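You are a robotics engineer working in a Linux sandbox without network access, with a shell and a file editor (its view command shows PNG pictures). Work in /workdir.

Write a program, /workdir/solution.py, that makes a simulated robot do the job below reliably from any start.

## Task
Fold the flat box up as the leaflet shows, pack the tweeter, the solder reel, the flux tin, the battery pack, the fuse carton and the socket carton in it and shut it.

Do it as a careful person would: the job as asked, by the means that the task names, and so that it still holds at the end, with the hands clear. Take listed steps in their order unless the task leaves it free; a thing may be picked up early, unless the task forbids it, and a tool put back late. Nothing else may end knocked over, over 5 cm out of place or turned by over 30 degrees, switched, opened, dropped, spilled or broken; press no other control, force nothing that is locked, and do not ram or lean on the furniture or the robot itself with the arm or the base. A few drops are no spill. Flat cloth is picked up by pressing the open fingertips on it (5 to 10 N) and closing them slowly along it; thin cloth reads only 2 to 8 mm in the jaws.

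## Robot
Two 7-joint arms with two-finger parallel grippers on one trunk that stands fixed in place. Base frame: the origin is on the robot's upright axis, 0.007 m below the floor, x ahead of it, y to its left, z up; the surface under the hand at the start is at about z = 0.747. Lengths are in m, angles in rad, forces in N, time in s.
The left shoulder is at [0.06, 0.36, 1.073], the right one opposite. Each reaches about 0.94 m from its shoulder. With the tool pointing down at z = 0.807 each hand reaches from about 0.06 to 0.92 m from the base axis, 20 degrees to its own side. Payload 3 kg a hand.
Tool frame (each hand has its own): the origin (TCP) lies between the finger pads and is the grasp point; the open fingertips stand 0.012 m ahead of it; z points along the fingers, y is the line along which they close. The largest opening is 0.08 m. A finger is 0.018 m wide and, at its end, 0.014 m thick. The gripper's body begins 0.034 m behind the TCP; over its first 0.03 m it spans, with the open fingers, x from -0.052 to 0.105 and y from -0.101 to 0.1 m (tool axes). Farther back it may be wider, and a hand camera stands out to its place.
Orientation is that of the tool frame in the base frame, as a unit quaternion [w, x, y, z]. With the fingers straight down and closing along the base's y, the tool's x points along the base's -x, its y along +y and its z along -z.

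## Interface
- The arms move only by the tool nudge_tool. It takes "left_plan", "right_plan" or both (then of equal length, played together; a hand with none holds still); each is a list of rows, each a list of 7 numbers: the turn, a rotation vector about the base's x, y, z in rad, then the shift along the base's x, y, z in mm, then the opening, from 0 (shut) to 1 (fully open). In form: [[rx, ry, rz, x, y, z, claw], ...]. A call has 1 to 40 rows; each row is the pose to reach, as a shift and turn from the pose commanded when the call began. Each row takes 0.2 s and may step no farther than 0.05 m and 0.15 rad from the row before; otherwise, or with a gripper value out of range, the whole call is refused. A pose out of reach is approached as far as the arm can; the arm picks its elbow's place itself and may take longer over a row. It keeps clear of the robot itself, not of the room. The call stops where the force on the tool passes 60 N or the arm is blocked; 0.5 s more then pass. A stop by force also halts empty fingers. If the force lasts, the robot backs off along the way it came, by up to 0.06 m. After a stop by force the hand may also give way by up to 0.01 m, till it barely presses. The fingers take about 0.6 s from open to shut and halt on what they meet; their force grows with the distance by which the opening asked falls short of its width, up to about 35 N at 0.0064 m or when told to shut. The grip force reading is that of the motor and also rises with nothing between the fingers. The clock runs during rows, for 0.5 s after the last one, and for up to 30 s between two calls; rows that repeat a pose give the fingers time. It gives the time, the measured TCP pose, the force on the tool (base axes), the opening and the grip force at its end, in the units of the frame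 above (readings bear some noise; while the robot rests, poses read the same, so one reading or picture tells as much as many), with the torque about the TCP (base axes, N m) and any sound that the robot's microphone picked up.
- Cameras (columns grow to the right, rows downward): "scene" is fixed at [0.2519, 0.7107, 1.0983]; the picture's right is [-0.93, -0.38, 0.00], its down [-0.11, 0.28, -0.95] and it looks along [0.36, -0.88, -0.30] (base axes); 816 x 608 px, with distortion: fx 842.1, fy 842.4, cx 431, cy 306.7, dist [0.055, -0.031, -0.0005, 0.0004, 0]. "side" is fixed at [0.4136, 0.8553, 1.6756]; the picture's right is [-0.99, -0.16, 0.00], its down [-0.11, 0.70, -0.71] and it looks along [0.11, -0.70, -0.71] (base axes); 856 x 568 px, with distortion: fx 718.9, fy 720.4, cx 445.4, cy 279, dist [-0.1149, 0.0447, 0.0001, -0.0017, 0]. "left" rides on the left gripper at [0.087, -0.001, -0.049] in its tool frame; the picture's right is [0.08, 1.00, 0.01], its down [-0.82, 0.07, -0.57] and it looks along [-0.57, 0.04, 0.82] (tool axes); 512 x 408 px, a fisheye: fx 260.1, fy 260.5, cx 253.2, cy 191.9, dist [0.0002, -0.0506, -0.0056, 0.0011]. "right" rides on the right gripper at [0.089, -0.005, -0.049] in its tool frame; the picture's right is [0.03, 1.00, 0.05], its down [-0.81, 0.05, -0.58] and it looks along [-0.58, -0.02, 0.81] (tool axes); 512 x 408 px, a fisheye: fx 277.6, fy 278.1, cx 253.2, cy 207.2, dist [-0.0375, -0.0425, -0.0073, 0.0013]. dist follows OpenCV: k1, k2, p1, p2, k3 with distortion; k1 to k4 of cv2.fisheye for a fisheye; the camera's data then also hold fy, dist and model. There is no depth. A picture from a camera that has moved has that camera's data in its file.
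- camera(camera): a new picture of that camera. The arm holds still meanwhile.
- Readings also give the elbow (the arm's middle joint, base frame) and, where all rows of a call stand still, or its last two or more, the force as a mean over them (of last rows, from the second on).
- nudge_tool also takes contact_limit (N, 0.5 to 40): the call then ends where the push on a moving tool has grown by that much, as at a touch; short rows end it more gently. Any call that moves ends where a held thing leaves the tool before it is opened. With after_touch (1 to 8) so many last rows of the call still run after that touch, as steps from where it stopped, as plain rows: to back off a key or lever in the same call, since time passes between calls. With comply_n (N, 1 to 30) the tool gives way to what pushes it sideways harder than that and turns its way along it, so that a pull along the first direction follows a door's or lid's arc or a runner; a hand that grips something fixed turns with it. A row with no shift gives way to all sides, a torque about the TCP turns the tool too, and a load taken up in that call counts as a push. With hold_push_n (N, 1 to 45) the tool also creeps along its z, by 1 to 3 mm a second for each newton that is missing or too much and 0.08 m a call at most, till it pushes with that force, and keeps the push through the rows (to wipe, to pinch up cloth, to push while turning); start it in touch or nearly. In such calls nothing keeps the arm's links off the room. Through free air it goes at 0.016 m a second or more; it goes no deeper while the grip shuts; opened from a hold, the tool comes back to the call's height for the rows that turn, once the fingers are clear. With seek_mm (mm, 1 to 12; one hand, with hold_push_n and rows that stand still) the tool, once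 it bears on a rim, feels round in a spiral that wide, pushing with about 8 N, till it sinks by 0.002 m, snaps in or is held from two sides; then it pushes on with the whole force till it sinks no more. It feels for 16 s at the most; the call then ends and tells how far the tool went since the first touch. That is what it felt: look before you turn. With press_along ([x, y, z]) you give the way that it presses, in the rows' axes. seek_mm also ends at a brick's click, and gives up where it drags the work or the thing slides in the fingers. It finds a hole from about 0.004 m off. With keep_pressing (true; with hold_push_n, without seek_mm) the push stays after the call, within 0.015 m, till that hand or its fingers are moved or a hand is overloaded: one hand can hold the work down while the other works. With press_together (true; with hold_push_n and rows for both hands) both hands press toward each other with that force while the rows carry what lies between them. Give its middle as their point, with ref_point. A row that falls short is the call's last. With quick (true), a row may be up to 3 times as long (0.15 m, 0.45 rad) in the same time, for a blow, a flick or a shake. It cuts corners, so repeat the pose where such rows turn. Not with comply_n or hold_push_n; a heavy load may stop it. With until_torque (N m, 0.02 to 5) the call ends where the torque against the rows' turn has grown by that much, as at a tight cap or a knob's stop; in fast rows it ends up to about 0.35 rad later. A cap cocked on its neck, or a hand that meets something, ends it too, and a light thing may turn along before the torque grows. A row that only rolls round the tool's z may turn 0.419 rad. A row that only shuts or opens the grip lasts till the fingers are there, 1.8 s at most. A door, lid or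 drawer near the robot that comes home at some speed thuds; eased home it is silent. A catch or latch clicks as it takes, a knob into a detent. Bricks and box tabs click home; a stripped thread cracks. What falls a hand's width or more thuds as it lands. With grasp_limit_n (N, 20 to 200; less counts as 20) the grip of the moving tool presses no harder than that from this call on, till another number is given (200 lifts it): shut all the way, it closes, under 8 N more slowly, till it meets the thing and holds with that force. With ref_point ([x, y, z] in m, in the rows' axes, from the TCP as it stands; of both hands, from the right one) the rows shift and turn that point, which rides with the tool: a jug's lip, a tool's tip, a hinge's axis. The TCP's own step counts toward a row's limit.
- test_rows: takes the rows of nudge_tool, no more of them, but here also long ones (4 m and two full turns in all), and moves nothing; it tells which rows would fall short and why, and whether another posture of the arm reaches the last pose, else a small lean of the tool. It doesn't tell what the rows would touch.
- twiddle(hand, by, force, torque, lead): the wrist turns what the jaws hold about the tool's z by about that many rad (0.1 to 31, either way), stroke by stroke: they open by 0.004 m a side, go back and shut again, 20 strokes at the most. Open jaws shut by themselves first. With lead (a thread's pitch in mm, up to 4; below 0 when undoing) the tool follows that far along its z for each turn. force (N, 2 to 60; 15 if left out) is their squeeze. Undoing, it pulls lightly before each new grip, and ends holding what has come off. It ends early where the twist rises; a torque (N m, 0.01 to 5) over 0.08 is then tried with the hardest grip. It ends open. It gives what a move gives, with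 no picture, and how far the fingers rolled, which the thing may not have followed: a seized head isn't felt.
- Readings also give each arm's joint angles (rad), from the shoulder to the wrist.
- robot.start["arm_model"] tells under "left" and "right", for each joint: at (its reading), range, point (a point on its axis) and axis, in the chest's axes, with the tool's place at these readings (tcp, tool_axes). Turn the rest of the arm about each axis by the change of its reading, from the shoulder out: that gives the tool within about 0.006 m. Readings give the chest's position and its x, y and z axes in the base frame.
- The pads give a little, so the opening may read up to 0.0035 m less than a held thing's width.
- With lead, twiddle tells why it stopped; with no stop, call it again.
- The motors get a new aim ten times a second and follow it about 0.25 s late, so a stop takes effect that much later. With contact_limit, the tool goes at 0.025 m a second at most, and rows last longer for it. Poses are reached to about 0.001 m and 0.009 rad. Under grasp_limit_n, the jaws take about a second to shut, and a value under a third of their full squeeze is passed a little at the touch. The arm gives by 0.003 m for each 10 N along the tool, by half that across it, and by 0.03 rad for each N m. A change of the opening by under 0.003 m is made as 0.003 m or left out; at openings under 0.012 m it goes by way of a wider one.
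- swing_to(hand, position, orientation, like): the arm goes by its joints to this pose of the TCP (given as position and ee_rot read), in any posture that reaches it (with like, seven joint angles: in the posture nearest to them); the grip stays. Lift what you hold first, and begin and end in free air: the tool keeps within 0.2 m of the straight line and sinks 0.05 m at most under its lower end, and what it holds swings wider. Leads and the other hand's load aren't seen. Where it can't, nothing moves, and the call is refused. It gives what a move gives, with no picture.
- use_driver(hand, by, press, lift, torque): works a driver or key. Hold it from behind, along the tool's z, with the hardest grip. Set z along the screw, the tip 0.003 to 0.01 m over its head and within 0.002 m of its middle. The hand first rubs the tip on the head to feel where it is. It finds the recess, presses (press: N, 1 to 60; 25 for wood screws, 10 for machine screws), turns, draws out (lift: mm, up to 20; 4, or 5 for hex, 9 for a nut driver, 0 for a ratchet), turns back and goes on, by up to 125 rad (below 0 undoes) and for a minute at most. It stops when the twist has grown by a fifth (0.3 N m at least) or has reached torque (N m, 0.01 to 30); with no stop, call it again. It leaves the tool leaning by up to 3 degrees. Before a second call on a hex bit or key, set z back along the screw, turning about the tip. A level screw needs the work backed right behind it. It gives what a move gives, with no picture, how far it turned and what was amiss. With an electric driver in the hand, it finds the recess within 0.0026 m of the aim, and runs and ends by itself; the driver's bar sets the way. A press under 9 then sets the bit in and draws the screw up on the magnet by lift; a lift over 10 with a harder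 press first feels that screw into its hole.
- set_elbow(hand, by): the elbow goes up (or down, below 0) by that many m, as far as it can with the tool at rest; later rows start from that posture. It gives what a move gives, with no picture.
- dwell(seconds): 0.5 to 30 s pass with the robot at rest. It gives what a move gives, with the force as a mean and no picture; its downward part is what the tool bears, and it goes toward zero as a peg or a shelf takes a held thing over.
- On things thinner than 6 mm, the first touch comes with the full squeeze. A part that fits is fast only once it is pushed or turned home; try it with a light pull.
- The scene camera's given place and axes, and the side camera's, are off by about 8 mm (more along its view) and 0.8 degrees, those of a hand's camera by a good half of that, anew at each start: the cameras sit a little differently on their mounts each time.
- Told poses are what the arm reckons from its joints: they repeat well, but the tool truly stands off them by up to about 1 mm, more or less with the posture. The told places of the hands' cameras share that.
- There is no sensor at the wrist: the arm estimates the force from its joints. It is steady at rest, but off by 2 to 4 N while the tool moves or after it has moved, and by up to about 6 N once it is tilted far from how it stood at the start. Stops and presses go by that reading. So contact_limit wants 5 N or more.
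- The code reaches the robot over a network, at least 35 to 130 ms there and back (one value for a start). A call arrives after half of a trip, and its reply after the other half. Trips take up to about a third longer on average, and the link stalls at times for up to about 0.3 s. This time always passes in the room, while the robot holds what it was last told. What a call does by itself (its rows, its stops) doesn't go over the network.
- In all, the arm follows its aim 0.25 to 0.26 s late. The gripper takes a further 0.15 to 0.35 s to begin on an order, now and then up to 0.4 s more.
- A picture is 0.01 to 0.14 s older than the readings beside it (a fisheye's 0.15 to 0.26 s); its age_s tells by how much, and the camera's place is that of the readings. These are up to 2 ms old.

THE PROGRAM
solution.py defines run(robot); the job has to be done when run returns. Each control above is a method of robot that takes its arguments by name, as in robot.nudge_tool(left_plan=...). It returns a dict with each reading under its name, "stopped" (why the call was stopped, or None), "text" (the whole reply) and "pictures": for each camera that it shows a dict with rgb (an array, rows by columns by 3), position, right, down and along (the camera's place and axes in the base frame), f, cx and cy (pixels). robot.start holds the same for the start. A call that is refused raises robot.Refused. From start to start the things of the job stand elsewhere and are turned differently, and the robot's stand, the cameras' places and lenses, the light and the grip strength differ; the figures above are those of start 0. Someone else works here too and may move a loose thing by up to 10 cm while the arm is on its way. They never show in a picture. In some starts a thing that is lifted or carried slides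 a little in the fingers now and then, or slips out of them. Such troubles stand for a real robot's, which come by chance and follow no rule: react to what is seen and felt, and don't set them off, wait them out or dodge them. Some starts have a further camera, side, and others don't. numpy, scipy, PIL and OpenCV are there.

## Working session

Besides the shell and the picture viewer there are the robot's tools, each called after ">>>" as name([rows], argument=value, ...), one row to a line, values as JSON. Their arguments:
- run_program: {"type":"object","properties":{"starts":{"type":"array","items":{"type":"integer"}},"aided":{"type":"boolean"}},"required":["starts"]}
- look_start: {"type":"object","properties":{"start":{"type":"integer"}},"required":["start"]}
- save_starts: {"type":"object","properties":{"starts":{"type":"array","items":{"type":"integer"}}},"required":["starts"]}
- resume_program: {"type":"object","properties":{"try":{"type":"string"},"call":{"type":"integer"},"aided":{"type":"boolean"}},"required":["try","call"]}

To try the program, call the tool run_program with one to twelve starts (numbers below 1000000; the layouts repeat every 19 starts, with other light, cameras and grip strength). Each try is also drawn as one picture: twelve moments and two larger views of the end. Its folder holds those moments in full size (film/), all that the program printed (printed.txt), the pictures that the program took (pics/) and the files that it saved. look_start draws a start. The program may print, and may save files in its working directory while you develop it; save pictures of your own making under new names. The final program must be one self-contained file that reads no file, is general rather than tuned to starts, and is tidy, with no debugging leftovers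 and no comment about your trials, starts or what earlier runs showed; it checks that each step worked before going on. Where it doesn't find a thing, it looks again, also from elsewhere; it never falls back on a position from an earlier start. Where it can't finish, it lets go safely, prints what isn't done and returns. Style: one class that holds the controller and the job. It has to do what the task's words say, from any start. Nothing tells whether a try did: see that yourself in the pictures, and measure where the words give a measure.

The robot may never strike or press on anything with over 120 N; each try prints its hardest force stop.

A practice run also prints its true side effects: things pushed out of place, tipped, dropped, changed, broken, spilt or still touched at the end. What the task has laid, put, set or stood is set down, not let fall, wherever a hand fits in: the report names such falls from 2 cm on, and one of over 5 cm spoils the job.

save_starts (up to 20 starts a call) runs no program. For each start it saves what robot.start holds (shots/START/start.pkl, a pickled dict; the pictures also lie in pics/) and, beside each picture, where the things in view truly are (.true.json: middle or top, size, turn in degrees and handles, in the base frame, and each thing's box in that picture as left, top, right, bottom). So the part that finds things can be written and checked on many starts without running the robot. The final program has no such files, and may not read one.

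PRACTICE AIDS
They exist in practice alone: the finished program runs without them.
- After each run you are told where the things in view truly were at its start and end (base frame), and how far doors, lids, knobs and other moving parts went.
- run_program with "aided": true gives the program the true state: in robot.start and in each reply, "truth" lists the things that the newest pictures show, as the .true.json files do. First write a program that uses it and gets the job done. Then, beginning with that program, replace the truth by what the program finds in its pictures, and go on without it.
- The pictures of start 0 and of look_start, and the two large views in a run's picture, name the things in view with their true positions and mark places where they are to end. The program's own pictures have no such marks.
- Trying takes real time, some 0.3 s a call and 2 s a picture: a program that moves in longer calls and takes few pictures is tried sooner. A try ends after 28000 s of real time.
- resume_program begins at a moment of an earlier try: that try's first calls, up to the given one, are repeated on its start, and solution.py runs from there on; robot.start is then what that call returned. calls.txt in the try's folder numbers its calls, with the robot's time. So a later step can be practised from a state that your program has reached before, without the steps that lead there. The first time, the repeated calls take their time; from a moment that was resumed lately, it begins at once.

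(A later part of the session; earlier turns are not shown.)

```bash
cd /workdir/dev; sed -n 480,920p job.py
```

```text
        def harmless():
            return name in self.parts and not self.in_the_way(self.parts[name][0][:3], 34)

        if not harmless():
            hand = self.sight(name)
            if not harmless():
                self.take(hand, name)
                self.set_aside(hand, name)
                self.sight(name)
        return harmless()

    def obstacles(self, but):
        """Points on top of all that stands on the bench, but for one part."""
        return np.concatenate([(CELLS + np.multiply.outer(self.box[2] + self.heights, Z))[self.heights > 0],
                               to_base(self.box, folded(self.angles)[0] + CARD / 2 * Z),
                               *[rim_of(*part) for name, part in self.parts.items() if name != but]])

    # ------------------------------------------------------------ making room

    def clutter(self, frame, low, high):
        return within(low, frame, CELLS[self.heights > 0], 10).sum() + 5 * within(high, frame, CELLS[self.heights >= TALL], 1).sum()

    def work_place(self):
        """The frame in which both arms reach all round the blank: square to the bench, near its front edge.

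        The depths on offer keep the near panels' edges well off the bench's edge, on which a fingertip would catch.
        """
        def frame(depth, y):
            edge = self.bench[0] - (y - self.bench[1]) * sind(self.bench[3]) / cosd(self.bench[3])
            return np.array([edge + depth, y, self.box[2], self.box[3] + (self.bench[3] - self.box[3] + 90) % 180 - 90])

        def cost(place):
            reach = from_shoulder('right', to_base(place, [[-175, 0, 0], [-165, 214, 0]]))[0].max()
            return (abs(place[0] - 520) + abs(place[1] - (30 if self.fore == 'left' else -80)) + 4 * max(reach - 772, 0)
                    + self.clutter(place, *FOLDING_ZONES))

        return min((frame(depth, y) for depth in (190, 175, 160, 112, 100, 88) for y in range(-150, 111, 10)), key=cost)

    def in_the_way(self, points, margin):
        zones = MOVING_ZONES if self.off_station() else FOLDING_ZONES[0]
        swept = [within(zones, frame, points, margin) for frame in np.linspace(self.box, self.station, 12)]
        return within(FOLDING_ZONES[0], self.station, points, margin) | np.any(swept, axis=0)

    def off_station(self):
        return (abs(self.box - self.station) > [25, 40, 9, 9]).any()

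    def make_room(self):
        """Moves the loose parts out of the way. If a hand has met something, it first looks whether they have been moved."""
        self.inspect()
        if self.hindered and self.loose:
            self.spot_parts(self.look_around())
            self.hindered = False
        for name in self.loose:
            self.achieve(f'moving the {name} aside', self.clear_away, name)

    def set_aside(self, hand, name):
        """Sets the held part down on the nearest bare wood that is out of the way and leaves room to grip it."""
        taken = np.zeros(self.heights.shape, bool)
        cells = np.int32(np.round((self.obstacles(name) - CELLS[0, 0])[:, :2] / CELL))
        taken[tuple(np.clip(cells, 0, np.array(taken.shape) - 1).T)] = True
        reach, home = from_shoulder(hand, CELLS)
        spare = np.min([CELL * ndimage.distance_transform_edt(~taken) - 62,
                        CELL * ndimage.distance_transform_edt(self.heights < TALL) - 130,
                        -to_frame(self.bench, CELLS)[..., 0] - 55, 760 - reach, reach - 300], axis=0)
        tip, tool, _ = self.aim[hand]
        cost = np.linalg.norm((CELLS - tip)[..., :2], axis=2) - 30 * np.minimum(spare, 0) + 1e4 * self.in_the_way(CELLS, 44)
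        cost += sum(500 * (np.linalg.norm((CELLS - other[0])[..., :2], axis=2) < 60) for other in self.balked)
        best = np.unravel_index(cost.argmin(), cost.shape)
        pitch = np.degrees(np.arcsin(tool[2, 0]))
        self.carry(hand, name, (CELLS[best] + tip[2] * Z, turn(Z, home[best]) @ facing(0, -pitch), 0))

    def slide_box(self):
        """Slides the box to its station: by the front wall once that stands, before that between a finger at each end."""
        def beside(off, z):
            return {hand: pusher(0, finger=np.sign(y))(abs(y) + off, z, NARROW, 4, sways[hand]) for hand, y in ends.items()}

        self.make_room()
        self.inspect()
        if (abs(self.box - self.station) < [8, 15, 9, 3]).all():
            return True
        if self.clicks:
            hold = {self.fore: on_front_wall()}
            self.grip_front_wall()
        else:
            ends = {self.fore: -177, self.aft: 319}
            sways = {hand: np.interp(from_shoulder(hand, to_base(self.box, y * Y))[0], (280, 400, 700), (16, 0, -10)) for hand, y in ends.items()}
            hold = beside(-2.5, 1)
            self.come_down(beside(8, 5))
            self.work({hand: [beside(8, 1)[hand], hold[hand]] for hand in HANDS}, 4)
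        frames = np.linspace(self.box, self.station, 21)
        self.move({hand: [pose_to_base(frame, pose) for frame in frames] for hand, pose in hold.items()}, 10)
        self.box = frames[-1]
        if self.aft in hold:
            self.work({hand: [beside(13, 2)[hand]] for hand in HANDS})
        self.rise()

    def move_back(self):
        """Moves the packed box to where a hand has room to lean toward the robot."""
        self.station = min((self.station + [by, 0, 0, 0] for by in (0, *range(20, 130, 10))),
                           key=lambda place: abs(place[0] - 560) + self.clutter(place, *SHUTTING_ZONES))
        return self.slide_box()

    # ------------------------------------------------------------ folding

    def pin(self, hand, pose, force=20):
        """Holds the box down, with fingertips that touch it in this pose."""
        self.come_down({hand: raised(pose, 5)})
        unloaded = self.reply[hand + '_contact_force'][2]
        self.work({hand: [raised(pose, -9)]}, 4)
        missing = force + unloaded - self.reply[hand + '_contact_force'][2]
        if missing > 3:
            self.work({hand: [raised(pose, -9 - min(missing / 1.7, 8))]}, 4)

    def crease(self, spans, fold, *arguments):
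        """Makes a fold, till its creases are seen to rest within these spans."""
        self.inspect()
        made, self.made = self.made, False
        if made and all(low < self.angles[name] < high for name, (low, high) in spans.items()):
            self.at_hand = {}
            return True
        self.keep_station()
        self.at_hand = spans
        fold(*arguments)
        self.made = True

    def keep_station(self):
        self.make_room()
        self.inspect()
        if self.off_station():
            self.achieve('moving the box within reach', self.slide_box)

    def raise_edge(self, hand, pose, crease, length, top=48, tilt=3):
        """Walks a flat panel's edge up the back of a finger, and swings the panel up by it.

        Short panels need a firm push, which is gauged by how far the arm flexes.
        """
        edge, flex = crease + length, np.clip(280 / length, 3, 5.5)
        bite = 2 * flex
        self.come_down({hand: pose(edge + 8, 4, NARROW)})
        self.work({hand: [pose(edge + 8, -1, NARROW, 4, 0), pose(edge - 6, -1, NARROW, 4, 0), pose(edge - 6, 2, NARROW, 0, 0)]}, 4)
        for _ in range(3 if length < 50 else 2):
            self.work({hand: [pose(edge - bite + abs(twist) / 10, 2, NARROW, sway=sway + tilt, twist=twist) for sway, twist in WALK]})
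            bite += np.clip(2 * (flex - np.linalg.norm((self.measured(hand)[0] - self.aim[hand][0])[:2])), 0, flex / 2)
        arc = [pose(crease + length * cosd(angle) - np.interp(angle, (20, 48), (bite, 7.5)),
                    max(2, length * sind(angle) - 6 - length / 45), NARROW, sway=0)
               for angle in (0, 14, *range(20, top, 10), top)]
        self.work({hand: arc}, max(3, length / 14))

    def side_pusher(self, hand, y, stagger=0, swivel=0):
        """The left hand takes the near side and the right hand the far one; they lean apart, for their wrists to pass."""
        mirror, s = (1 if each == 'left' else -1 for each in (self.fore, hand))
        return pusher(mirror * (swivel - 90 * s), (y - mirror * s * stagger) * Y, mirror, -13)

    def fold_side(self, s, y, crease, length):
        """Folds up a side wall or a wing with one hand, while the other holds the blank down across from it."""
        hand, other = HANDS[::s]
        push, hold = self.side_pusher(hand, y, 28), self.side_pusher(other, y, 48, 20)(52, CARD + 1, lean=2.5)
        ready = {each: [self.side_pusher(each, y, 70)(135 - gap / 2, 90, gap)] for each, gap in ((hand, NARROW), (other, WIDE))}
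        self.work(ready)
        for each in HANDS:
            self.tuck_elbow(each)
        self.pin(other, hold, 28)
        self.raise_edge(hand, push, crease, length, tilt=-3)
        self.spread(hand)
        self.work({hand: [push(crease + 33, length - 14, NARROW)] * 3}, 8)
        self.work({hand: [push(crease + 35, 55, NARROW)] + ready[hand], other: [raised(hold, 55)] + ready[other]}, 20)

    def set_sides(self):
        """Bends both side walls far over, so that they spring back upright."""
        push = {hand: self.side_pusher(hand, 0) for hand in HANDS}
        self.come_down({hand: pose(139, 25, NARROW) for hand, pose in push.items()})
        self.work({hand: [pose(120, 26, NARROW), pose(88, 26)] for hand, pose in push.items()}, 5)
        self.work({hand: [pose(*on_face(96.5, 36, angle), lean=-6) for angle in (135, 144, 153)] for hand, pose in push.items()}, 5)
        self.wait(4)
        self.work({hand: [pose(76, 52, lean=-6), pose(90, 95)] for hand, pose in push.items()}, 10)

    def pin_floor(self, force=20):
        self.pin(self.aft, (np.array([0, 60, CARD + 2]), facing(90, 0, 14), WIDE), force)

    def pin_front_wall(self, x):
        self.pin(self.fore, (np.array([x, -78, 50]), facing(-90, 0, -14), WIDE))

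    def grip_front_wall(self):
        self.come_down({self.fore: opened(on_front_wall(), 30)})
        self.work({self.fore: [on_front_wall()] * 4}, grasp_limit_n=25)
        if not 5 < self.measured(self.fore)[2] < 14:
            raise RuntimeError('the front wall was missed')

    def fold_ear(self, name, top):
        """Swings an ear in with the shut fingers, far enough that it springs back square."""
        s, end, _ = np.sign(CREASES[name][0])
        hand = self.fore if end < 0 else self.aft
        hinge = np.array([s * (98.5 - 1.5 * end), end * 78.4, 24])

        def pose(angle, off=0):
            along, behind = np.array([-s * sind(angle), end * cosd(angle), 0]), np.array([s * cosd(angle), end * sind(angle), 0])
            off += 4.5 + 11 * abs(cosd(angle)) + 6 * abs(sind(angle))
            return hinge + 42 * along + off * behind, facing(90 * end, 0, 10 * end), 0

        self.keep_station()
        if end < 0:
            self.pin_floor()
        else:
            self.pin_front_wall(-20 * s)
        self.come_down({hand: pose(0, 8)})
        self.work({hand: [pose(angle) for angle in np.linspace(0, top, 11)]}, 12)
        self.wait(4)
        self.work({hand: [pose(angle) for angle in np.linspace(top, 70, 5)] + [raised(pose(70), 60)]}, 20)
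        self.rise()
        view, = self.look_from({hand: pose_to_base(self.box, ((60 * s, 100 * end, 135), facing(90 * end, 0, 10 * end), WIDE))})
        self.angles[name] = ear_angle(view, self.box, self.angles, name)
        return self.angles[name] > top / 2

    def lock_front(self):
        """The front wall is locked once both of its tabs have clicked, and it is felt to stand after it was let go."""
        if self.clicks > 1:
            self.angles, self.at_hand = {**self.angles, **dict.fromkeys(LATCHED, 89.0)}, {}
            self.inspect()
            self.grip_front_wall()
            self.rise()
            return True
        self.inspect()
        if self.at_hand and not self.clicks:
            self.unfold_front()
        self.keep_station()
        self.fold_front()

    def unfold_front(self):
        """Lays a front wall that has sprung back flat again, for a fresh start."""
        self.pin_floor()
        way = [(np.array([0, y, z]), facing(0), WIDE) for y, z in ((-88, 42), (-155, 38), (-180, 25), (-195, 12), (-200, 1))]
        self.come_down({self.fore: way[0]})
        self.work({self.fore: way}, 5)
        self.wait(4)
        self.rise()
        self.angles.update(front=0.0, top=0.0, inner=0.0)
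        self.clicks, self.at_hand = 0, {}

    def fold_front(self):
        """Raises the front wall and rolls the inner wall over the ears."""
        push = pusher(0, finger=-1)
        self.pin_floor(25)
        self.at_hand = LATCHED
        self.raise_edge(self.fore, push, 81.5, 95.5, 68)
        for out, z, lean in ((79, 86, 0), (63, 84, 0), (53, 75, 0), (52, 66, -4), (48, 57, -8), (46, 49, -10), (47, 40, -8)):
            self.work({self.fore: [push(out, z, lean=lean)] * 3}, 6)
        self.work({self.aft: [((0, 60, 20), facing(90, 0, 14), WIDE), ((0, 200, 100), facing(90), WIDE)]}, 15)
        for out, z, lean in ((52, 34, -5), (50, 20, 0), (54, 9, 0), (58, 5, 0)):
            self.squeeze([push(out - FINGER, z, 84.5 - out, lean)])
        for _ in range(4):
            self.press_tabs()
            if self.clicks > 1:
                break
        free = np.array([0, -78, 13]), facing(0, -15), WIDE
        self.squeeze([free] * 3 + [raised(free, 25)])
        self.rise()

    def press_tabs(self):
        """Squeezes the double wall shut, in several bites if its tabs drag, and presses them home with the palm.

        Shut jaws hold the tabs over their slots, and loose ones let them slide in.
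        """
        low = np.array([0, -78, 6.5]), facing(0), 0
        for _ in range(12):
            self.squeeze([low] * 6)
            gap = self.measured(self.fore)[2]
            self.squeeze([opened(low, gap + 4)] * 3)
            if gap < 10:
                break
        self.squeeze([((0, -78, 10), facing(0, -15), 13)])
        for z, gap in product((7, 3, 0, -3, -6, -8), (0, 10)):
            if self.reply[self.fore + '_contact_force'][2] < 40:
                self.squeeze([((0, -78, z), facing(0, -15), gap)] * 6, 20)
        self.squeeze([((0, -78, 12), facing(0, -15), 13), opened(low, 13)])

    def squeeze(self, way, force=200):
        """Moves the fore hand slowly about the double wall, whose giving way reads as a lost grip."""
        for _ in range(3):
            try:
                return self.work({self.fore: way}, 4, grasp_limit_n=force)
            except RuntimeError as stop:
                if 'left the tool' not in str(stop):
                    raise

    def fold_back(self):
        """Raises the back wall. The box is tilted for a moment, for a finger to get under the flat lid's end."""
        arc = [at_lid_end(slope, 192.5, 31 - slope / 8) for slope in range(27, 118, 9)]
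        self.grip_front_wall()
        self.come_down({self.aft: pushing(330, 57, 18, -100)})
        self.work({self.fore: [on_front_wall(tilt) for tilt in range(0, 15, 2)]})
        self.work({self.aft: [pushing(295, 57, 18, -100)]}, 10)
        self.work({self.fore: [on_front_wall(tilt) for tilt in range(14, -1, -2)] + [raised(on_front_wall(), -4)]})
        self.work({self.aft: arc}, 12)
        self.work({self.aft: arc[:1:-1] + [raised(arc[2], 100)]}, 20)
        self.rise()

    def lay_out_lid(self):
        """Lays the lid on the bench again, for its wings and flap."""
        push = pusher(0, -45 * X)
        arc = [push(radius * cosd(angle) - 25.5, CARD + radius * sind(angle)) for angle, radius in (
            (80, 212), (65, 208), (50, 200), (35, 192), (20, 190), (8, 190), (2, 190))]
        self.work({self.aft: [push(10, 255)]})
        self.pin_front_wall(0)
        self.work({self.aft: arc}, 20)
        self.work({self.aft: [push(164.5, 1)]}, 4)
        self.wait(4)
        self.work({self.aft: arc[-2:2:-1]}, 20)
        self.rise()

    def fold_flap(self):
        """Bends the lid's flap far over, so that it springs back square."""
        push, hold = pusher(0, -35 * X), (np.array([-10, 150, CARD + 2]), facing(-90, 0, -12), WIDE)
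        self.work({self.aft: [push(327, 120, NARROW)]})
        self.tuck_elbow(self.aft)
        self.pin(self.fore, hold)
        self.raise_edge(self.aft, push, 279.6, 39.4)
        self.spread(self.aft)
        arc = [push(*on_face(279.6, 31, angle)) for angle in (70, 90, 110, 125, 140, 150)]
        self.work({self.aft: [push(292, 22), *arc]}, 4)
        self.work({self.fore: [raised(hold, 20), ((-10, 120, 90), *hold[1:]), ((0, -40, 90), *hold[1:])]}, 15)
        self.work({self.aft: [push(*on_face(279.6, 31, 164))]}, 3)
        self.wait(4)
        self.work({self.aft: arc[::-1] + [push(305, 80)]}, 8)

    # ------------------------------------------------------------ packing and shutting

    def stowed(self, name):
        """Whether a part was last seen on the box's floor, clear of the other parts and of the slots yet to be filled."""
        places = {part: to_frame(self.box, place[:3])[:2] for part, (place, _) in self.parts.items()}
        inside = {part: place for part, place in places.items() if (abs(place) < [85, 66]).all()}
        return name in inside and all(np.linalg.norm(inside[name] - inside.get(other, SLOTS[other][:2])) > (33 if other in inside else 43)
                                      for other in PARTS if other != name)

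    def stow(self, name):
        hand = self.sight(name)
        if self.stowed(name):
            return True
        self.made = True
        if self.take(hand, name):
            x, y, heading = SLOTS[name]
            z = self.aim[hand][0][2] - self.box[2] + CARD
            self.carry(hand, name, pose_to_base(self.box, ((x, y, z), facing(heading), 0)))
        else:
            self.set_aside(hand, name)

    def pack(self):
        """Packs the parts that are not seen in the box."""
        view, self.made = self.close_up(self.fore, to_base(self.box, 20 * X)), False
        missing = [name for name in PARTS if not (self.stowed(name) and self.refit(view, name, 55) and self.stowed(name))]
        for name in missing:
            self.inspect()
            self.achieve(f'packing the {name}', self.stow, name)
        self.loose = ()
        return not self.made

    def shut(self):
        """Lowers the lid, with its wings and then its flap tucked in, till it lies level and hides the parts' colours."""
        self.inspect()
        floor = to_base(self.box, lattice(np.arange(-80, 81, 4), np.arange(-30, 61, 4), [18])[:, :, 0])
        if np.mean(np.ptp(np.nan_to_num(colours(self.views[0], floor)), axis=2) > .15) > .01:
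            self.keep_station()
            self.tuck_wings()
        elif self.angles['back'] + self.angles['lid'] > 172 and self.lid_height < 52:
            return True
        else:
            self.work({self.aft: [raised(on_top(64), 80)]})
        self.tuck_flap()

    def tuck_wings(self):
        """Stands the lid up and swings it forward with both wings held in, till they lie between the side walls."""
        def both(*bends):
            return {self.fore: [at_near_wing(85, *bend) for bend in bends], self.aft: [astride_far_wing(85, *bend) for bend in bends]}

        arc = [at_lid_end(slope, 154.6, 17 - slope / 24) for slope in range(0, 118, 9)]
        self.grip_front_wall()
        self.come_down({self.aft: pushing(300, 10, 18, -100)})
        self.work({self.fore: [raised(on_front_wall(), -4)]})
        self.work({self.aft: arc}, 12)
        self.angles, self.at_hand = {**self.angles, 'back': 50, 'lid': 25}, SHUT
        self.wait(4)
        self.work({self.aft: arc[:4:-1]}, 20)
        self.work({self.aft: [at_lid_end(slope, 154.6, 30) for slope in range(45, 91, 9)] + [astride_far_wing(122, 68, 30)]}, 12)
        free = opened(on_front_wall(), 30)
        self.work({self.fore: [free] * 4 + [raised(free, 50), ((0, -150, 110), facing(-90), WIDE)]}, 20, grasp_limit_n=200)
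        self.tuck_elbow(self.fore)
        self.work({self.fore: [((150, -100, 120), facing(-100, 15), WIDE), at_near_wing(128, 74, 34)],
                   self.aft: [astride_far_wing(122, 68, 30), astride_far_wing(122, 74, 34)]})
        try:
            self.work(both((74, 34)), 4)
            self.work(both((92, 38), (92, 54), (90, 64)), 8)
        finally:
            apart = {self.fore: 45 * axes_of(self.box)[:, 0], self.aft: -30 * axes_of(self.box)[:, 0]}
            self.move({hand: [(tip + apart[hand], tool, gap)] for hand, (tip, tool, gap) in self.aim.items()}, 8)

    def tuck_flap(self):
        """Guides the flap in behind the front wall, and presses the lid home."""
        self.work({self.aft: [on_top(64)]}, 10)
        self.move({self.fore: [raised(self.aim[self.fore], 50)]})
        self.work({self.fore: [pushing(-140, 135, -20)]})
        self.tuck_elbow(self.fore)
        self.work({self.fore: [pushing(-105, 82, -35), pushing(-64, 80, -35)]}, 8)
        self.work({self.fore: [pushing(-64, 61, -35)], self.aft: [on_top(75), on_top(81)]}, 4)
        self.work({self.fore: [pushing(-100, 65, -35), pushing(-215, 110, -1)]}, 20)
        self.work({self.aft: [on_top(90), on_top(89, 122), on_top(92, 122)]}, 5)
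        self.wait(4)
        self.lid_height = self.measured(self.aft)[0][2] - self.box[2]
        self.rise()

    # ------------------------------------------------------------ the job

    def steps(self):
        return [('finding the box', self.survey),
                ('moving the box within reach', self.slide_box),
                ('folding the near side', self.crease, {'side+': (33, 70)}, self.fold_side, 1, 0, 96.5, 45.5),
                ('folding the far side', self.crease, {'side-': (33, 70)}, self.fold_side, -1, 0, 96.5, 45.5),
                ('setting the sides upright', self.crease, UPRIGHT, self.set_sides),
                ('folding the near front ear', self.fold_ear, 'front ear+', 138),
                ('folding the far front ear', self.fold_ear, 'front ear-', 138),
                ('locking the front wall', self.lock_front),
                ('folding the near back ear', self.fold_ear, 'back ear+', 157),
                ('folding the far back ear', self.fold_ear, 'back ear-', 157),
                ('raising the back wall', self.crease, {'back': (25, 70), 'lid': (-10, 45)}, self.fold_back),
                ('laying out the lid', self.crease, {'back': (-10, 16), 'lid': (-6, 22)}, self.lay_out_lid),
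                ('folding the near wing', self.crease, {'wing+': (40, 72)}, self.fold_side, 1, 220, 92, 38),
                ('folding the far wing', self.crease, {'wing-': (40, 72)}, self.fold_side, -1, 220, 92, 38),
                ('folding the flap', self.crease, {'flap': (62, 125)}, self.fold_flap),
                ('packing the parts', self.pack),
                ('moving the box back', self.move_back),
                ('shutting the lid', self.shut)]

    def run(self):
        steps = self.steps()
        for k, step in enumerate(steps):
            try:
                self.achieve(*step)
            except TimeoutError as failure:
                self.back_off()
                return print(f'Gave up {failure}. Not done:', ', '.join(task for task, *_ in steps[k:]))
        print('The box is folded, packed and shut.')
```

```bash
cd /workdir/dev; cat geo.py
```

```text
from contextlib import suppress
from itertools import product

import cv2
import numpy as np
from scipy import ndimage
from scipy.optimize import least_squares, linear_sum_assignment
from scipy.spatial.transform import Rotation

X, Y, Z = np.eye(3)
HANDS = ('left', 'right')


# ---------------------------------------------------------------- geometry

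def sind(a):
    return np.sin(np.radians(a))


def cosd(a):
    return np.cos(np.radians(a))


def unit(v):
    return v / (np.linalg.norm(v, axis=-1, keepdims=True) + 1e-9)


def turn(axis, degrees=1.0):
    return cv2.Rodrigues(np.asarray(axis, float) * np.radians(degrees))[0]


def axes_of(frame):
    """A frame is (x, y, z, yaw). It is mirrored where need be, so that its x always points to the robot."""
    return turn(Z, frame[3]) * [1 if cosd(frame[3]) < 0 else -1, 1, 1]


def to_base(frame, points):
    return np.asarray(points, float) @ axes_of(frame).T + frame[:3]


def to_frame(frame, points):
    return (np.asarray(points, float) - frame[:3]) @ axes_of(frame)


def lattice(*axes):
    return np.stack(np.meshgrid(*axes, indexing='ij'), -1)


# ---------------------------------------------------------------- the box

def cutting_plan():
    """Each panel's parent and outline in the flat blank; its crease joins the first and last corner."""
    def band(*half):
        return np.array([*half, *[(-x, y) for x, y in half[::-1]]])

    plan = {'floor': (None, band((96.5, -81.5), (96.5, 81.5))),
            'front': ('floor', band((97.5, -81.5), (97.5, -126.5))),
            'top': ('front', band((94, -126.5), (94, -133.6))),
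            'inner': ('top', band((94, -133.6), (92, -177), (70, -177), (70, -179.5), (37, -179.5), (37, -177))),
            'back': ('floor', band((96.5, 81.5), (96.5, 126.5))),
            'lid': ('back', band((93, 126.5), (93, 279.6))),
            'flap': ('lid', band((88.5, 279.6), (76.5, 319)))}
    for s, tag in ((1, '+'), (-1, '-')):
        for name, parent, corners in (
                ('side', 'floor', [(96.5, -78.4), (142, -78.4), (142, 78.4), (96.5, 78.4)]),
                ('front ear', 'side' + tag, [(99.5, -78.4), (99.5, -137.5), (129.5, -137.5), (140.5, -117), (140.5, -78.4)]),
                ('back ear', 'side' + tag, [(99.5, 78.4), (99.5, 132), (129.5, 132), (140.5, 112), (140.5, 78.4)]),
                ('wing', 'lid', [(92, 133), (106, 140), (118, 152), (126, 165), (130, 177), (130, 261.5), (92, 275)])):
            plan[name + tag] = (parent, np.array(corners) * [s, 1])
    return plan


PANELS = cutting_plan()
CARD = 3.0


def edge_marks(corners, spacing=6.0):
    """Points along a panel's outline, in its middle plane, with their outward directions."""
    sense = np.sign(cv2.contourArea(np.float32(corners), oriented=True))
    points, outward = [], []
    for a, b in zip(corners, np.roll(corners, -1, 0)):
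        n = int(np.ceil(np.linalg.norm(b - a) / spacing))
        points += [[*(a + (b - a) * (k + .5) / n), CARD / 2] for k in range(n)]
        outward += [sense * np.cross([*unit(b - a), 0], Z)] * n
    return np.array(points), np.array(outward)


MARKS = {name: edge_marks(corners) for name, (_, corners) in PANELS.items()}
OWNER = np.concatenate([[name] * len(points) for name, (points, _) in MARKS.items()])
CREASES = {name: (np.array([*c[0], CARD / 2]), np.sign(cv2.contourArea(np.float32(c), oriented=True))
                  * np.array([*unit(c[0] - c[-1]), 0])) for name, (_, c) in PANELS.items()}


def folded(angles):
    """The edge marks of the box with these crease angles: places, outward directions, face normals."""
    placed, marks = {None: (np.eye(3), np.zeros(3))}, []
    for name, (parent, _) in PANELS.items():
        R, t = placed[parent]
        pivot, axis = CREASES[name]
        fold = turn(axis, angles.get(name, 0))
        R, t = placed[name] = R @ fold, t + R @ (pivot - fold @ pivot)
        points, outward = MARKS[name]
        marks.append([points @ R.T + t, outward @ R.T, np.tile(R[:, 2], (len(points), 1))])
    return np.concatenate(marks, axis=1)


# ---------------------------------------------------------------- pictures

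def eye(view):
    """The camera's place and axes, corrected for how it sits on its bracket."""
    return view['at'] + view['axes'] @ view['seat'][:3], view['axes'] @ turn(view['seat'][3:])


def project(view, points):
    at, axes = eye(view)
    x, y, z = np.moveaxis((points - at) @ axes, -1, 0)
    r = np.hypot(x, y) + 1e-9
    angle = np.minimum(np.arctan2(r, z), 1.2)
    scale = angle * np.polyval([*view['dist'][::-1], 1], angle ** 2) / r
    return np.stack([x * scale * view['f'] + view['cx'], y * scale * view['fy'] + view['cy']], -1)


def sample(image, pixels):
    pixels = np.float32(pixels)
    return cv2.remap(image, pixels[..., 0], pixels[..., 1], cv2.INTER_LINEAR, borderValue=(np.nan,) * 4)


def make_view(picture, tcp, tool, gap, seat):
    """A hand camera's picture, blanked outside the lens and where the hand itself shows."""
    view = {key: picture[key] for key in ('f', 'fy', 'cx', 'cy', 'dist')}
    view.update(at=np.array(picture['position']) * 1000, seat=seat,
                axes=Rotation.from_matrix(np.column_stack([picture[k] for k in ('right', 'down', 'along')])).as_matrix())
    rgb = cv2.GaussianBlur(np.float32(picture['rgb']), (0, 0), .7)
    clear = np.zeros(rgb.shape[:2], np.uint8)
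    cv2.circle(clear, (round(view['cx']), round(view['cy'])), round(.47 * rgb.shape[1]), 1, -1)
    for s in (1, -1):
        for ys, zs in (((gap / 2 - 6, gap / 2 + 21), (-12, 20)), ((gap / 2 - 6, gap / 2 + 36), (-34, -4)), ((0, 110), (-45, -27))):
            corners = lattice([-10, 14], s * np.linspace(*ys, 4), zs).reshape(-1, 3) @ tool.T + tcp
            cv2.fillConvexPoly(clear, cv2.convexHull(np.int32(project(view, corners))), 0)
    rgb[clear == 0] = np.nan
    view.update(rgb=rgb, grey=rgb.mean(2))
    return view


def outline(view, frame, angles, whole=False):
    """The marks on the box's silhouette: their numbers, face offsets, pixels and outward pixel directions."""
    points, outward, normal = folded(angles)
    squareness = (unit(to_frame(frame, eye(view)[0]) - points) * normal).sum(1)
    offset = np.sign(squareness)[:, None] * CARD / 2
    points = points + normal * offset
    pixels, ahead, out = project(view, to_base(frame, [points, points + np.cross(normal, outward), points + outward]))
    across = unit((ahead - pixels)[:, ::-1] * [1, -1])
    across *= np.sign((across * (out - pixels)).sum(1))[:, None]
    drawn = pixels - pixels.min(0) + 8
    covered = np.zeros(np.int32(drawn.max(0) + 9)[::-1], np.float32)
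    for name in PANELS:
        cv2.fillPoly(covered, [np.int32(np.round(drawn[OWNER == name]))], 1)
    beyond = sample(covered, drawn[:, None] + across[:, None] * np.array([[2.5], [5]]))
    seen = sample(view['grey'], pixels[:, None] + across[:, None] * np.array([[-4], [4]]))
    keep = np.flatnonzero((beyond.max(1) < .5) & (whole | np.isfinite(seen).all(1)) & (abs(squareness) > .15))
    return keep, offset[keep], pixels[keep], across[keep]


def find_edges(view, pixels, across, reach):
    """Along each direction, the offset of the best step from light to dark, and whether there is one."""
    steps = np.arange(-reach - 1, reach + 1.1, .25)
    line = sample(view['grey'], pixels[:, None] + across[:, None] * steps[:, None])
    drop = cv2.GaussianBlur(np.nan_to_num(line[:, :-8] - line[:, 8:]), (7, 1), 0)
    best = (drop * (1 - .4 * (steps[4:-4] / reach) ** 2)).argmax(1)
    rows = np.arange(len(best))
    return steps[best + 4], (drop[rows, best] > .08 * line[rows, best]) & (abs(steps[best + 4]) < reach)


def search_box(views, frame, angles, shifts, turns):
    """The few frames, among these shifts and turns, whose silhouette is lightest inside and darkest outside."""
    points, outward, _ = folded(angles)
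    shifts = lattice(*shifts, [0]).reshape(-1, 1, 3)
    score = np.zeros((len(turns), len(shifts)))
    for view in views:
        keep = outline(view, frame, angles, whole=True)[0][::7]
        for i, by in enumerate(turns):
            inside, outside = (sample(view['grey'], project(view, shifts + to_base(frame + [0, 0, 0, by], marks)))
                               for marks in points[keep] + np.multiply.outer([-10, 10], outward[keep]))
            score[i] += np.nansum(np.clip(np.log((inside + 4) / (outside + 4)), -.3, .5), axis=1)
    return [frame + [*shifts[score[i].argmax(), 0], turns[i]] for i in np.argsort(-score.max(1))[:6]]


def fit_box(views, frame, angles, loose=(), calibrate=False, level=True, reaches=(16, 8, 4, 3)):
    """Fits the frame and the loose creases to the pictures; with calibrate, also the height and the cameras' seats."""
    seats = list({id(view['seat']): view['seat'] for view in views}.values()) if calibrate else []
    prior = np.concatenate([frame, [angles[name] for name in loose], np.zeros(6 * len(seats))])
    spread = np.concatenate([[30, 30, 20 if calibrate and level else .01, 10], [10] * len(loose), [3, 3, 5, .35, .35, .35] * len(seats)])
    state = np.concatenate([prior[:4 + len(loose)], *seats])

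    def unpack(values):
        for seat, part in zip(seats, values[4 + len(loose):].reshape(-1, 6)):
            seat[:] = part
        return values[:4], {**angles, **dict(zip(loose, values[4:]))}

    def misfit(values):
        now, bends = unpack(values)
        points, _, normal = folded(bends)
        errors = [((project(view, to_base(now, points[keep] + normal[keep] * offset)) - goal) * across).sum(1)
                  for view, keep, offset, goal, across in matches]
        errors = np.concatenate([[], *errors]) / (reach / 6)
        return np.concatenate([np.sign(errors) * np.sqrt(np.log1p(errors ** 2)), 2 * (values - prior) / spread])

    for reach in reaches:
        matches = []
        for view in views:
            keep, offset, pixels, across = outline(view, *unpack(state))
            if len(keep):
                shift, ok = find_edges(view, pixels, across, reach)
                matches.append((view, keep[ok], offset[ok], (pixels + across * shift[:, None])[ok], across[ok]))
        state = least_squares(misfit, state, x_scale='jac', ftol=1e-3, max_nfev=12).x
    return unpack(state)


def support(views, frame, angles):
    """For each mark on the box's silhouette, 1 where it lies on an edge in its picture, else -1."""
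    hits = []
    for view in views:
        keep, _, pixels, across = outline(view, frame, angles)
        if len(keep):
            hits += list(find_edges(view, pixels, across, 2)[1])
    return np.where(hits, 1, -1)


def agreement(views, frame, angles):
    marks = support(views, frame, angles)
    return np.sum(marks > 0) / max(len(marks), 40)


def ear_angle(view, frame, angles, name):
    """An ear that is folded in stands within the box's silhouette, but its cut top edge shows as a brown line."""
    def brownness(angle):
        points, outward, normal = folded({**angles, name: angle})[:, OWNER == name]
        lines = to_base(frame, points + np.multiply.outer([0, -4.5, 4.5], normal))[:, outward[:, 2] > .7]
        tint = np.log(sample(view['rgb'], project(view, lines)) + 1) @ [1, 0, -1]
        return np.nan_to_num(tint[0] - tint[1:].mean(0)).mean()

    best = max(range(40, 125, 2), key=brownness)
    return best if brownness(best) > .05 else 0


def find_box(views, guess, angles, span, turns):
    """The box's frame, within these spans and turns of a guess."""
    shifts = [np.arange(-half, half + 1, 16) for half in span]
    frames = [fit_box(views, frame, angles, reaches=(20, 10, 6))[0] for frame in search_box(views, guess, angles, shifts, turns)]
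    return max(frames, key=lambda frame: agreement(views, frame, angles))


# ---------------------------------------------------------------- the bench and the parts

CELL = 4.0
TALL = 400
CELLS = lattice(np.arange(200, 1060, CELL), np.arange(-800, 720, CELL), [0.0])[:, :, 0]

# hue (None for black), usual size, whether round, share of the height (from the top) that has the hue
PARTS = {'tweeter': (None, (42, 42, 19), True, .3),
         'solder reel': (133, (42, 42, 20), True, 1),
         'flux tin': (48, (41, 41, 18), True, .3),
         'battery pack': (221, (52, 30, 16), False, 1),
         'fuse carton': (0, (47, 30, 18), False, .8),
         'socket carton': (23, (48, 32, 20), False, .8)}


def morph(image, operation, cells):
    return cv2.morphologyEx(np.float32(image), operation, cv2.getStructuringElement(cv2.MORPH_ELLIPSE, (cells, cells)))


def colours(view, points):
    """The colours at these points, as shares of the card's white."""
    return np.float32(sample(view['rgb'], project(view, points)) / view['white'])


def against(rgb, wood):
    """How much lighter than the wood these colours are, and how their tint differs (logarithms)."""
    ratio = np.log((rgb + .02) / (wood + .02))
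    return ratio.mean(-1), ratio - ratio.mean(-1, keepdims=True)


def unlike(rgb, wood):
    """Over 1 for colours that the wood does not take on, even in a shadow."""
    light, tint = against(rgb, wood)
    return np.nan_to_num(np.hypot(np.maximum(light / .3, -light / .7), np.linalg.norm(tint, axis=-1) / .13))


def likeness(rgb, hue, wood):
    """How strongly each pixel shows a part's colour."""
    if hue is None:
        light, tint = against(rgb, wood)
        dark = np.clip(.1 - light - np.clip(tint @ [1, 0, -1], -.4, .4), 0, 1.2) / 2
        return np.nan_to_num(dark * np.clip(2 - np.ptp(rgb, axis=-1) / .12, 0, 1))
    h, s, v = cv2.split(cv2.cvtColor(np.nan_to_num(rgb), cv2.COLOR_RGB2HSV))
    floor, width, gain = (np.ptp(wood), 22, 1) if hue < 90 else (.03, 45, 2)
    return gain * np.maximum(s * v - floor, 0) * np.exp(-(((h - hue + 180) % 360 - 180) / width) ** 2)


def score_parts(views, wood, height):
    """For each part and cell, how much a patch of that part's colour and size shows there, white print included."""
    total, weights = 0, .01
    for view in views:
        top = colours(view, CELLS + [0, 0, height + 17])
        nearness = 300 / np.linalg.norm(CELLS + [0, 0, height] - view['at'], axis=2)
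        weight = morph(np.isfinite(top[..., 0]), cv2.MORPH_ERODE, 13) * nearness ** 4
        white = np.nan_to_num(np.maximum(top[..., 2] - wood[2] - .05, 0))
        patches = []
        for hue, _, disc, _ in PARTS.values():
            patch = likeness(top, hue, wood)
            if hue is not None:
                patch = np.minimum(morph(patch, cv2.MORPH_DILATE, 9), patch + 2 * white)
            patch = morph(patch, cv2.MORPH_CLOSE, 5)
            patches.append(cv2.GaussianBlur(morph(patch, cv2.MORPH_OPEN, 7) - morph(patch, cv2.MORPH_OPEN, 19), (0, 0), 2.5))
        total, weights = total + weight * np.array(patches), weights + weight
    return np.float32(total / weights)


def find_parts(views, wood, allowed, height):
    """Where the parts are, of those that show."""
    scores = score_parts(views, wood, height)
    best = scores.max(0)
    rows, cols = np.nonzero((best == morph(best, cv2.MORPH_DILATE, 13)) & (best > .06) & allowed)
    table = scores[:, rows, cols]
    return {list(PARTS)[i]: CELLS[rows[j], cols[j]] + [0, 0, height]
            for i, j in zip(*linear_sum_assignment(-table)) if table[i, j] > .06}


def fit_silhouette(hull, slant, size, disc):
    """Fits a disc or a block of about this size, seen at a slant, to an outline: misfit, middle, yaw and scale."""
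    angles, yaws = np.arange(0, 360, 6), np.arange(90, 270, 2)[:, None]
    ways = np.column_stack([cosd(angles), sind(angles)])
    extent = (hull @ ways.T).max(0)
    middle = 2 * extent @ ways / len(ways)
    extent = extent - ways @ middle - size[2] / 2 * abs(ways @ slant)
    radius = size[0] / 2 if disc else 2
    models = radius + (size[0] / 2 - radius) * abs(cosd(angles - yaws)) + (size[1] / 2 - radius) * abs(sind(angles - yaws))
    scales = np.clip(models @ extent / (models ** 2).sum(1), .88, 1.14)
    misfits = np.sqrt(np.mean((extent - scales[:, None] * models) ** 2, axis=1))
    best = misfits.argmin()
    return misfits[best], middle, yaws[best, 0], scales[best]


def patches(like, dark):
    """The strength of each peak and the patch round it. Dark ones are cut at several levels, and rid of narrow shadows."""
    peaks, count = ndimage.label((like == ndimage.maximum_filter(like, 41)) & (like > .15))
    for number, cut in product(range(1, count + 1), (.5, .65, .8) if dark else (.3,)):
        peak = like[peaks == number][0]
        labels = ndimage.label(cv2.morphologyEx(np.uint8(like > cut * peak), cv2.MORPH_CLOSE, np.ones((5, 5))))[0]
        patch = labels == labels[peaks == number][0]
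        labels, pieces = ndimage.label(morph(ndimage.binary_fill_holes(patch), cv2.MORPH_OPEN, 33) if dark else patch)
        yield from ((peak, labels == piece + 1) for piece in range(pieces))


def fit_part(view, name, near, wood, others, span):
    """The frame and the size, as it lies, of a part that shows near this place and not at the others' places; or None."""
    hue, (length, width, height), disc, share = PARTS[name]
    faces = [((length, width, height), disc, share), ((length, height * (share if disc else 1), width), False, 1 - disc * .7),
             ((width, height, length), False, 1 - disc * .7)]
    middle = near[:3] + height / 2 * Z
    top = colours(view, lattice(*[np.arange(-span, span)] * 2, [0])[:, :, 0] + middle)
    like = cv2.GaussianBlur(likeness(top, hue, wood), (0, 0), .8)
    whole = cv2.erode(np.uint8(np.isfinite(top[..., 0])), None, iterations=2, borderValue=0)
    fits = []
    for peak, patch in patches(cv2.morphologyEx(like, cv2.MORPH_TOPHAT, np.ones((61, 61))), hue is None):
        hull = cv2.convexHull(np.argwhere(patch))[:, 0] - span + middle[:2]
        slant = (hull.mean(0) - view['at'][:2]) / (view['at'][2] - middle[2])
        for k, (size, round_face, shown) in enumerate(faces):
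            misfit, place, yaw, scale = fit_silhouette(hull, slant * shown, size, round_face)
            place -= slant * (size[2] * (1 - shown / 2) - height / 2) * (not disc or round_face)
            if misfit < 2.5 and whole[patch].all() and all(np.linalg.norm(place - other[:2]) > 22 for other in others):
                doubt = misfit + .4 * (k > 0) + np.linalg.norm(place - near[:2]) / 100 - 2 * peak
                fits.append((doubt, (np.r_[place, near[2], yaw], scale * np.maximum(size, height))))
    return min(fits, key=lambda fit: fit[0])[1] if fits else None


def find_rim(tops, through, heading, offsets, turns, half):
    """The straight line of strongest colour change near a given one: a point on it and its inward heading."""
    def strength(offset, by):
        inward = turn(Z, heading + by)
        line = through + inward[:, 0] * offset + np.outer(np.arange(-half, half, 8), inward[:, 1])
        cells = (line + np.multiply.outer([6, -6], inward[:, :1].T) - CELLS[0, 0])[..., 1::-1] / CELL
        light, tint = against(*np.concatenate([sample(top, cells) for top in tops], axis=1))
        steps = np.column_stack([light, 4 * tint])[np.isfinite(light)]
        return np.linalg.norm(np.median(steps, axis=0)) if len(steps) > 40 else 0

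    offset, by = max(lattice(offsets, turns).reshape(-1, 2), key=lambda line: strength(*line))
    return through + turn(Z, heading + by)[:, 0] * offset, heading + by


def smooth_wood(top, where):
    """The colour that bare wood would have in each cell of this picture."""
    x, y, _ = np.moveaxis(CELLS / 1000, -1, 0)
    where = where & np.isfinite(top[..., 0])
    x, y = np.clip(x, x[where].min(), x[where].max()), np.clip(y, y[where].min(), y[where].max())
    terms, logs = np.stack([x ** 0, x, y, x * x, x * y, y * y], -1), np.log(top + .02)
    fit = np.median(logs[where], axis=0)
    for _ in range(4):
        error = np.linalg.norm(logs - fit, axis=2)
        near = where & (error <= np.percentile(error[where], 75))
        fit = terms @ np.linalg.lstsq(terms[near], logs[near], rcond=None)[0]
    return np.exp(fit) - .02


def chart_bench(views, frame):
    """The wood's colour, the bench's frame at its front right corner, and how high things may stand on each cell."""
    blank = np.zeros(CELLS.shape[:2], np.uint8)
    marks = (to_base(frame, folded({})[0]) - CELLS[0, 0])[:, 1::-1] / CELL
    for name in PANELS:
        cv2.fillPoly(blank, [np.int32(np.round(marks[OWNER == name]))], 1)
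    blank = morph(blank, cv2.MORPH_DILATE, 7) > 0
    tops = [np.where(blank[..., None], np.nan, colours(view, CELLS + [0, 0, frame[2]])) for view in views]

    front, heading = find_rim(tops, 255 * X, 0, np.arange(0, frame[0] - 310, 4), np.arange(-14, 15), 500)
    deep = turn(Z, heading)[:, 0]
    end, _ = find_rim(tops, front + 220 * deep, heading + 90, np.arange(-780, -430, 4), [0], 200)
    bench = np.array([*(end - 220 * deep)[:2], frame[2], heading + 180])
    ahead, beyond, _ = np.moveaxis(to_frame(bench, CELLS), -1, 0)

    open_bench = (ahead < -8) & (beyond < -8) & ~blank
    wood = np.nanmedian(np.array(tops)[:, open_bench & (ahead > -380)], axis=(0, 1))
    even = [top / smooth_wood(top, open_bench & (ahead > -400)) * wood for top in tops]
    top = np.ma.median(np.ma.masked_invalid(even), axis=0).filled(np.nan)
    taken = open_bench & (unlike(top, wood) > 1)
    distance, nearest = ndimage.distance_transform_edt(np.isnan(top[..., 0]) & open_bench, return_indices=True)
    suspect = taken[tuple(nearest)] & (distance < 10)
    bulky = morph(morph(suspect, cv2.MORPH_CLOSE, 3), cv2.MORPH_OPEN, 19)
    bulky = morph(morph(bulky, cv2.MORPH_DILATE, 11) * suspect, cv2.MORPH_CLOSE, 15)
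    heights = np.where((bulky > 0) | (beyond > 0), TALL, 16 * ndimage.binary_opening(taken, np.ones((2, 2))))
    return wood, bench, heights
```

```bash
cd /workdir/dev; cat wrap.py; cat L; cat S; cat driver.py
```

```text
import sys,pickle,warnings,traceback; sys.path.insert(0,'/workdir/dev'); warnings.simplefilter('ignore')
import job
from job import *
np.set_printoptions(precision=1,suppress=True,linewidth=200)
NAMES={'front wall':'front','wall top':'top','inner wall':'inner','back wall':'back','lid':'lid','lid flap':'flap'}
for a,b in(('side','side'),('front ear','front ear'),('back ear','back ear'),('lid wing','wing')): NAMES['right '+a]=b+'+'; NAMES['left '+a]=b+'-'
SH=lambda n:''.join(w[0] for w in n.split())+(n[-1] if n[-1] in'+-' else n[1])
class Proxy:
    def __init__(s,r,n): s.r=r; s.n=n; s.start=r.start; s.Refused=r.Refused; s.T={}; s.age={}; s.eat(r.start)
    def eat(s,x):
        for t in x.get('truth',[]): s.T[t['name']]=t; s.age[t['name']]=s.n
    def __getattr__(s,k):
        def f(**a):
            x=getattr(s.r,k)(**a); s.n+=1; s.eat(x)
            if 'clock' in x:
                s.clock=x['clock']; g=sys._getframe(1)
                while g.f_code.co_name in('move','work','wait','squeeze'): g=g.f_back
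                j=getattr(s,'job',None); ex=[l for l in x['text'].split('\n') if not l.startswith(('left_','right_','chest','clock','left joints','right joints','stops so far'))]
                if ex and k!='swing_to': print('  !',s.n,g.f_code.co_name,[e[:90] for e in ex],file=open('rep.txt','a'))
                if j is not None and j.box is not None:
                    j.reply=x; t=f'{s.n} {s.clock:.0f}s {g.f_code.co_name}:{g.f_lineno}'
                    for h in HANDS:
                        if h+'_plan' in a or np.linalg.norm(x[h+'_contact_force'])>8: t+=f" {h[0]}{to_frame(j.box,j.measured(h)[0]).round()} f{(np.array(x[h+'_contact_force'])@axes_of(j.box)).round()} g{x[h+'_finger_gap']*1000:.0f}"
                    open('joints.txt','a').write(repr((s.n,g.f_code.co_name,[x[h+'_joint angles'] for h in HANDS],[x[h+'_elbow'] for h in HANDS]))+'\n')
                    open('log.txt','a').write(' '.join((t+' '+j.truth()).replace('. ',' ').replace('.]',']').split())+'\n')
            return x
        return f
class Dev(Job):
    def __init__(s,robot,state=None,call=None):
        n=0; robot.start.setdefault('arm_model',pickle.load(open('/workdir/shots/0/start.pkl','rb'))['arm_model'])
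        if state: n=int(state.split('/')[1]); D=pickle.load(open(f'/workdir/runs/{state}.pkl','rb')); fresh='left_position' in robot.start; robot.start.update({} if fresh else D['reply'])
        super().__init__(Proxy(robot,n)); s.robot.job=s; s.shown={}
        if state:
            s.clicks=D.get('heard','').count('click'); s.__dict__.update(D); s.robot.T={**D['T'],**s.robot.T}; s.robot.clock=robot.start['clock']
            s.views=[{**v,'rgb':np.float32(v['rgb']),'grey':np.float32(v['rgb']).mean(2)} for v in s.views]
            if call: s.robot.n=call; s.reply=robot.start; s.aim={h:s.measured(h) for h in HANDS}
    def true_angles(s):
        A={NAMES[n[9:]]:t['now'] for n,t in s.robot.T.items() if 'now' in t and n[9:] in NAMES}
        T,age=s.robot.T,s.robot.age; L='flat box lid'
        if age.get(L,0)>age.get('flat box back wall',0):
            b=T['flat box']; _,y,z=to_frame(np.r_[np.array(b['centre'])*1000,b['yaw']],np.array(T[L]['centre'])*1000)
            A['back']=np.degrees(np.arctan2(z,y-80.5)-np.arctan2(76.5*sind(A['lid']),45+76.5*cosd(A['lid'])))
        return A if s.fore=='left' else {k.translate({43:45,45:43}):v for k,v in A.items()}
    def truth(s):
        b=s.robot.T.get('flat box')
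        if not b: return ''
        return f"b{to_frame(s.box,np.array(b['centre'])*1000).round()} y{(b['yaw']-s.box[3]+180)%360-180:.0f} "+(f"t{b['tilt']} " if b['tilt'] else '')+' '.join(f'{SH(k)}={v:.0f}' for k,v in s.true_angles().items() if abs(v-s.shown.get(k,0))>1.5 and not s.shown.update({k:v}))
    def save(s,pre=''):
        D={k:v for k,v in s.__dict__.items() if k!='robot'}; D['tangles']=s.true_angles(); D['T']=dict(s.robot.T)
        D['views']=[{**v,'rgb':np.float16(v['rgb']),'grey':None} for v in s.views]
        D['reply']={k:v for k,v in s.reply.items() if k!='pictures'}
        pickle.dump(D,open(f'{pre}{s.robot.n}.pkl','wb'))
    def work(s,ways,*a,**k):
        if not getattr(s,'split',0): return super().work(ways,*a,**k)
        for i in range(0,max(map(len,ways.values())),s.split): super().work({h:w[i:i+s.split] or w[-1:] for h,w in ways.items()},*a,**k)
    def go(s,first=0,last=99):
        for k,(task,*a) in list(enumerate(s.steps()))[first:last]:
            try: s.achieve(task,*a)
            finally: s.report(f'#{k}')
    def inspect(s,*a,**k):
        new=not s.views
        try: return super().inspect(*a,**k)
        finally:
            if new and s.views: s.save()
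    def close_up(s,hand,place):
        v=super().close_up(hand,place); s.views=[v]; s.save('c'); s.views=[]; return v
    def report(s,tag):
        A=s.true_angles(); s.__dict__.setdefault('told',{})
        print(s.robot.n,f'{s.robot.clock:.0f}s',tag,'%.2f'%agreement(s.views,s.box,s.angles),' '.join(s.truth().split()),' '.join(f'{SH(k)}={v:.0f}/{s.angles[k]:.0f}' for k,v in A.items() if abs(v-s.told.get(k,0))>2.5 and not s.told.update({k:v})),file=open('rep.txt','a'))
        s.save()
#!/bin/bash
awk -v a=$2 -v b=$3 '$1>=a&&$1<=b' /workdir/runs/$1/log.txt | grep -v "tuck_elbow\|lower:\|look_from" | cut -d' ' -f1,3- | sed 's/\[ /[/g; s/ g80//g' | cut -c1-150
#!/bin/bash
# short summary of runs
for d in /workdir/runs/$1*; do echo "== $(basename $d)"; sed 's/ b\[[^]]*\] y-\?[0-9]*//; s/stopped in row [0-9]* //; s/the force on the tool //; s/changed by as much.*/touch/; s/passed its limit at//; s/(the reading.*//; s/ hand)//; s/ [0-9]*s #/ #/' $d/rep.txt | tr -d "[]'" | tr -s ' ' | tr '\n' '|' ; echo; done
import sys; sys.path.insert(0,'/workdir/dev')
from wrap import *
def run(robot):
    j=Dev(robot)
    try:
        j.go(0,1); print(j.bench,j.station); j.go(1)
    except (RuntimeError,TimeoutError) as e: print(e)
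```

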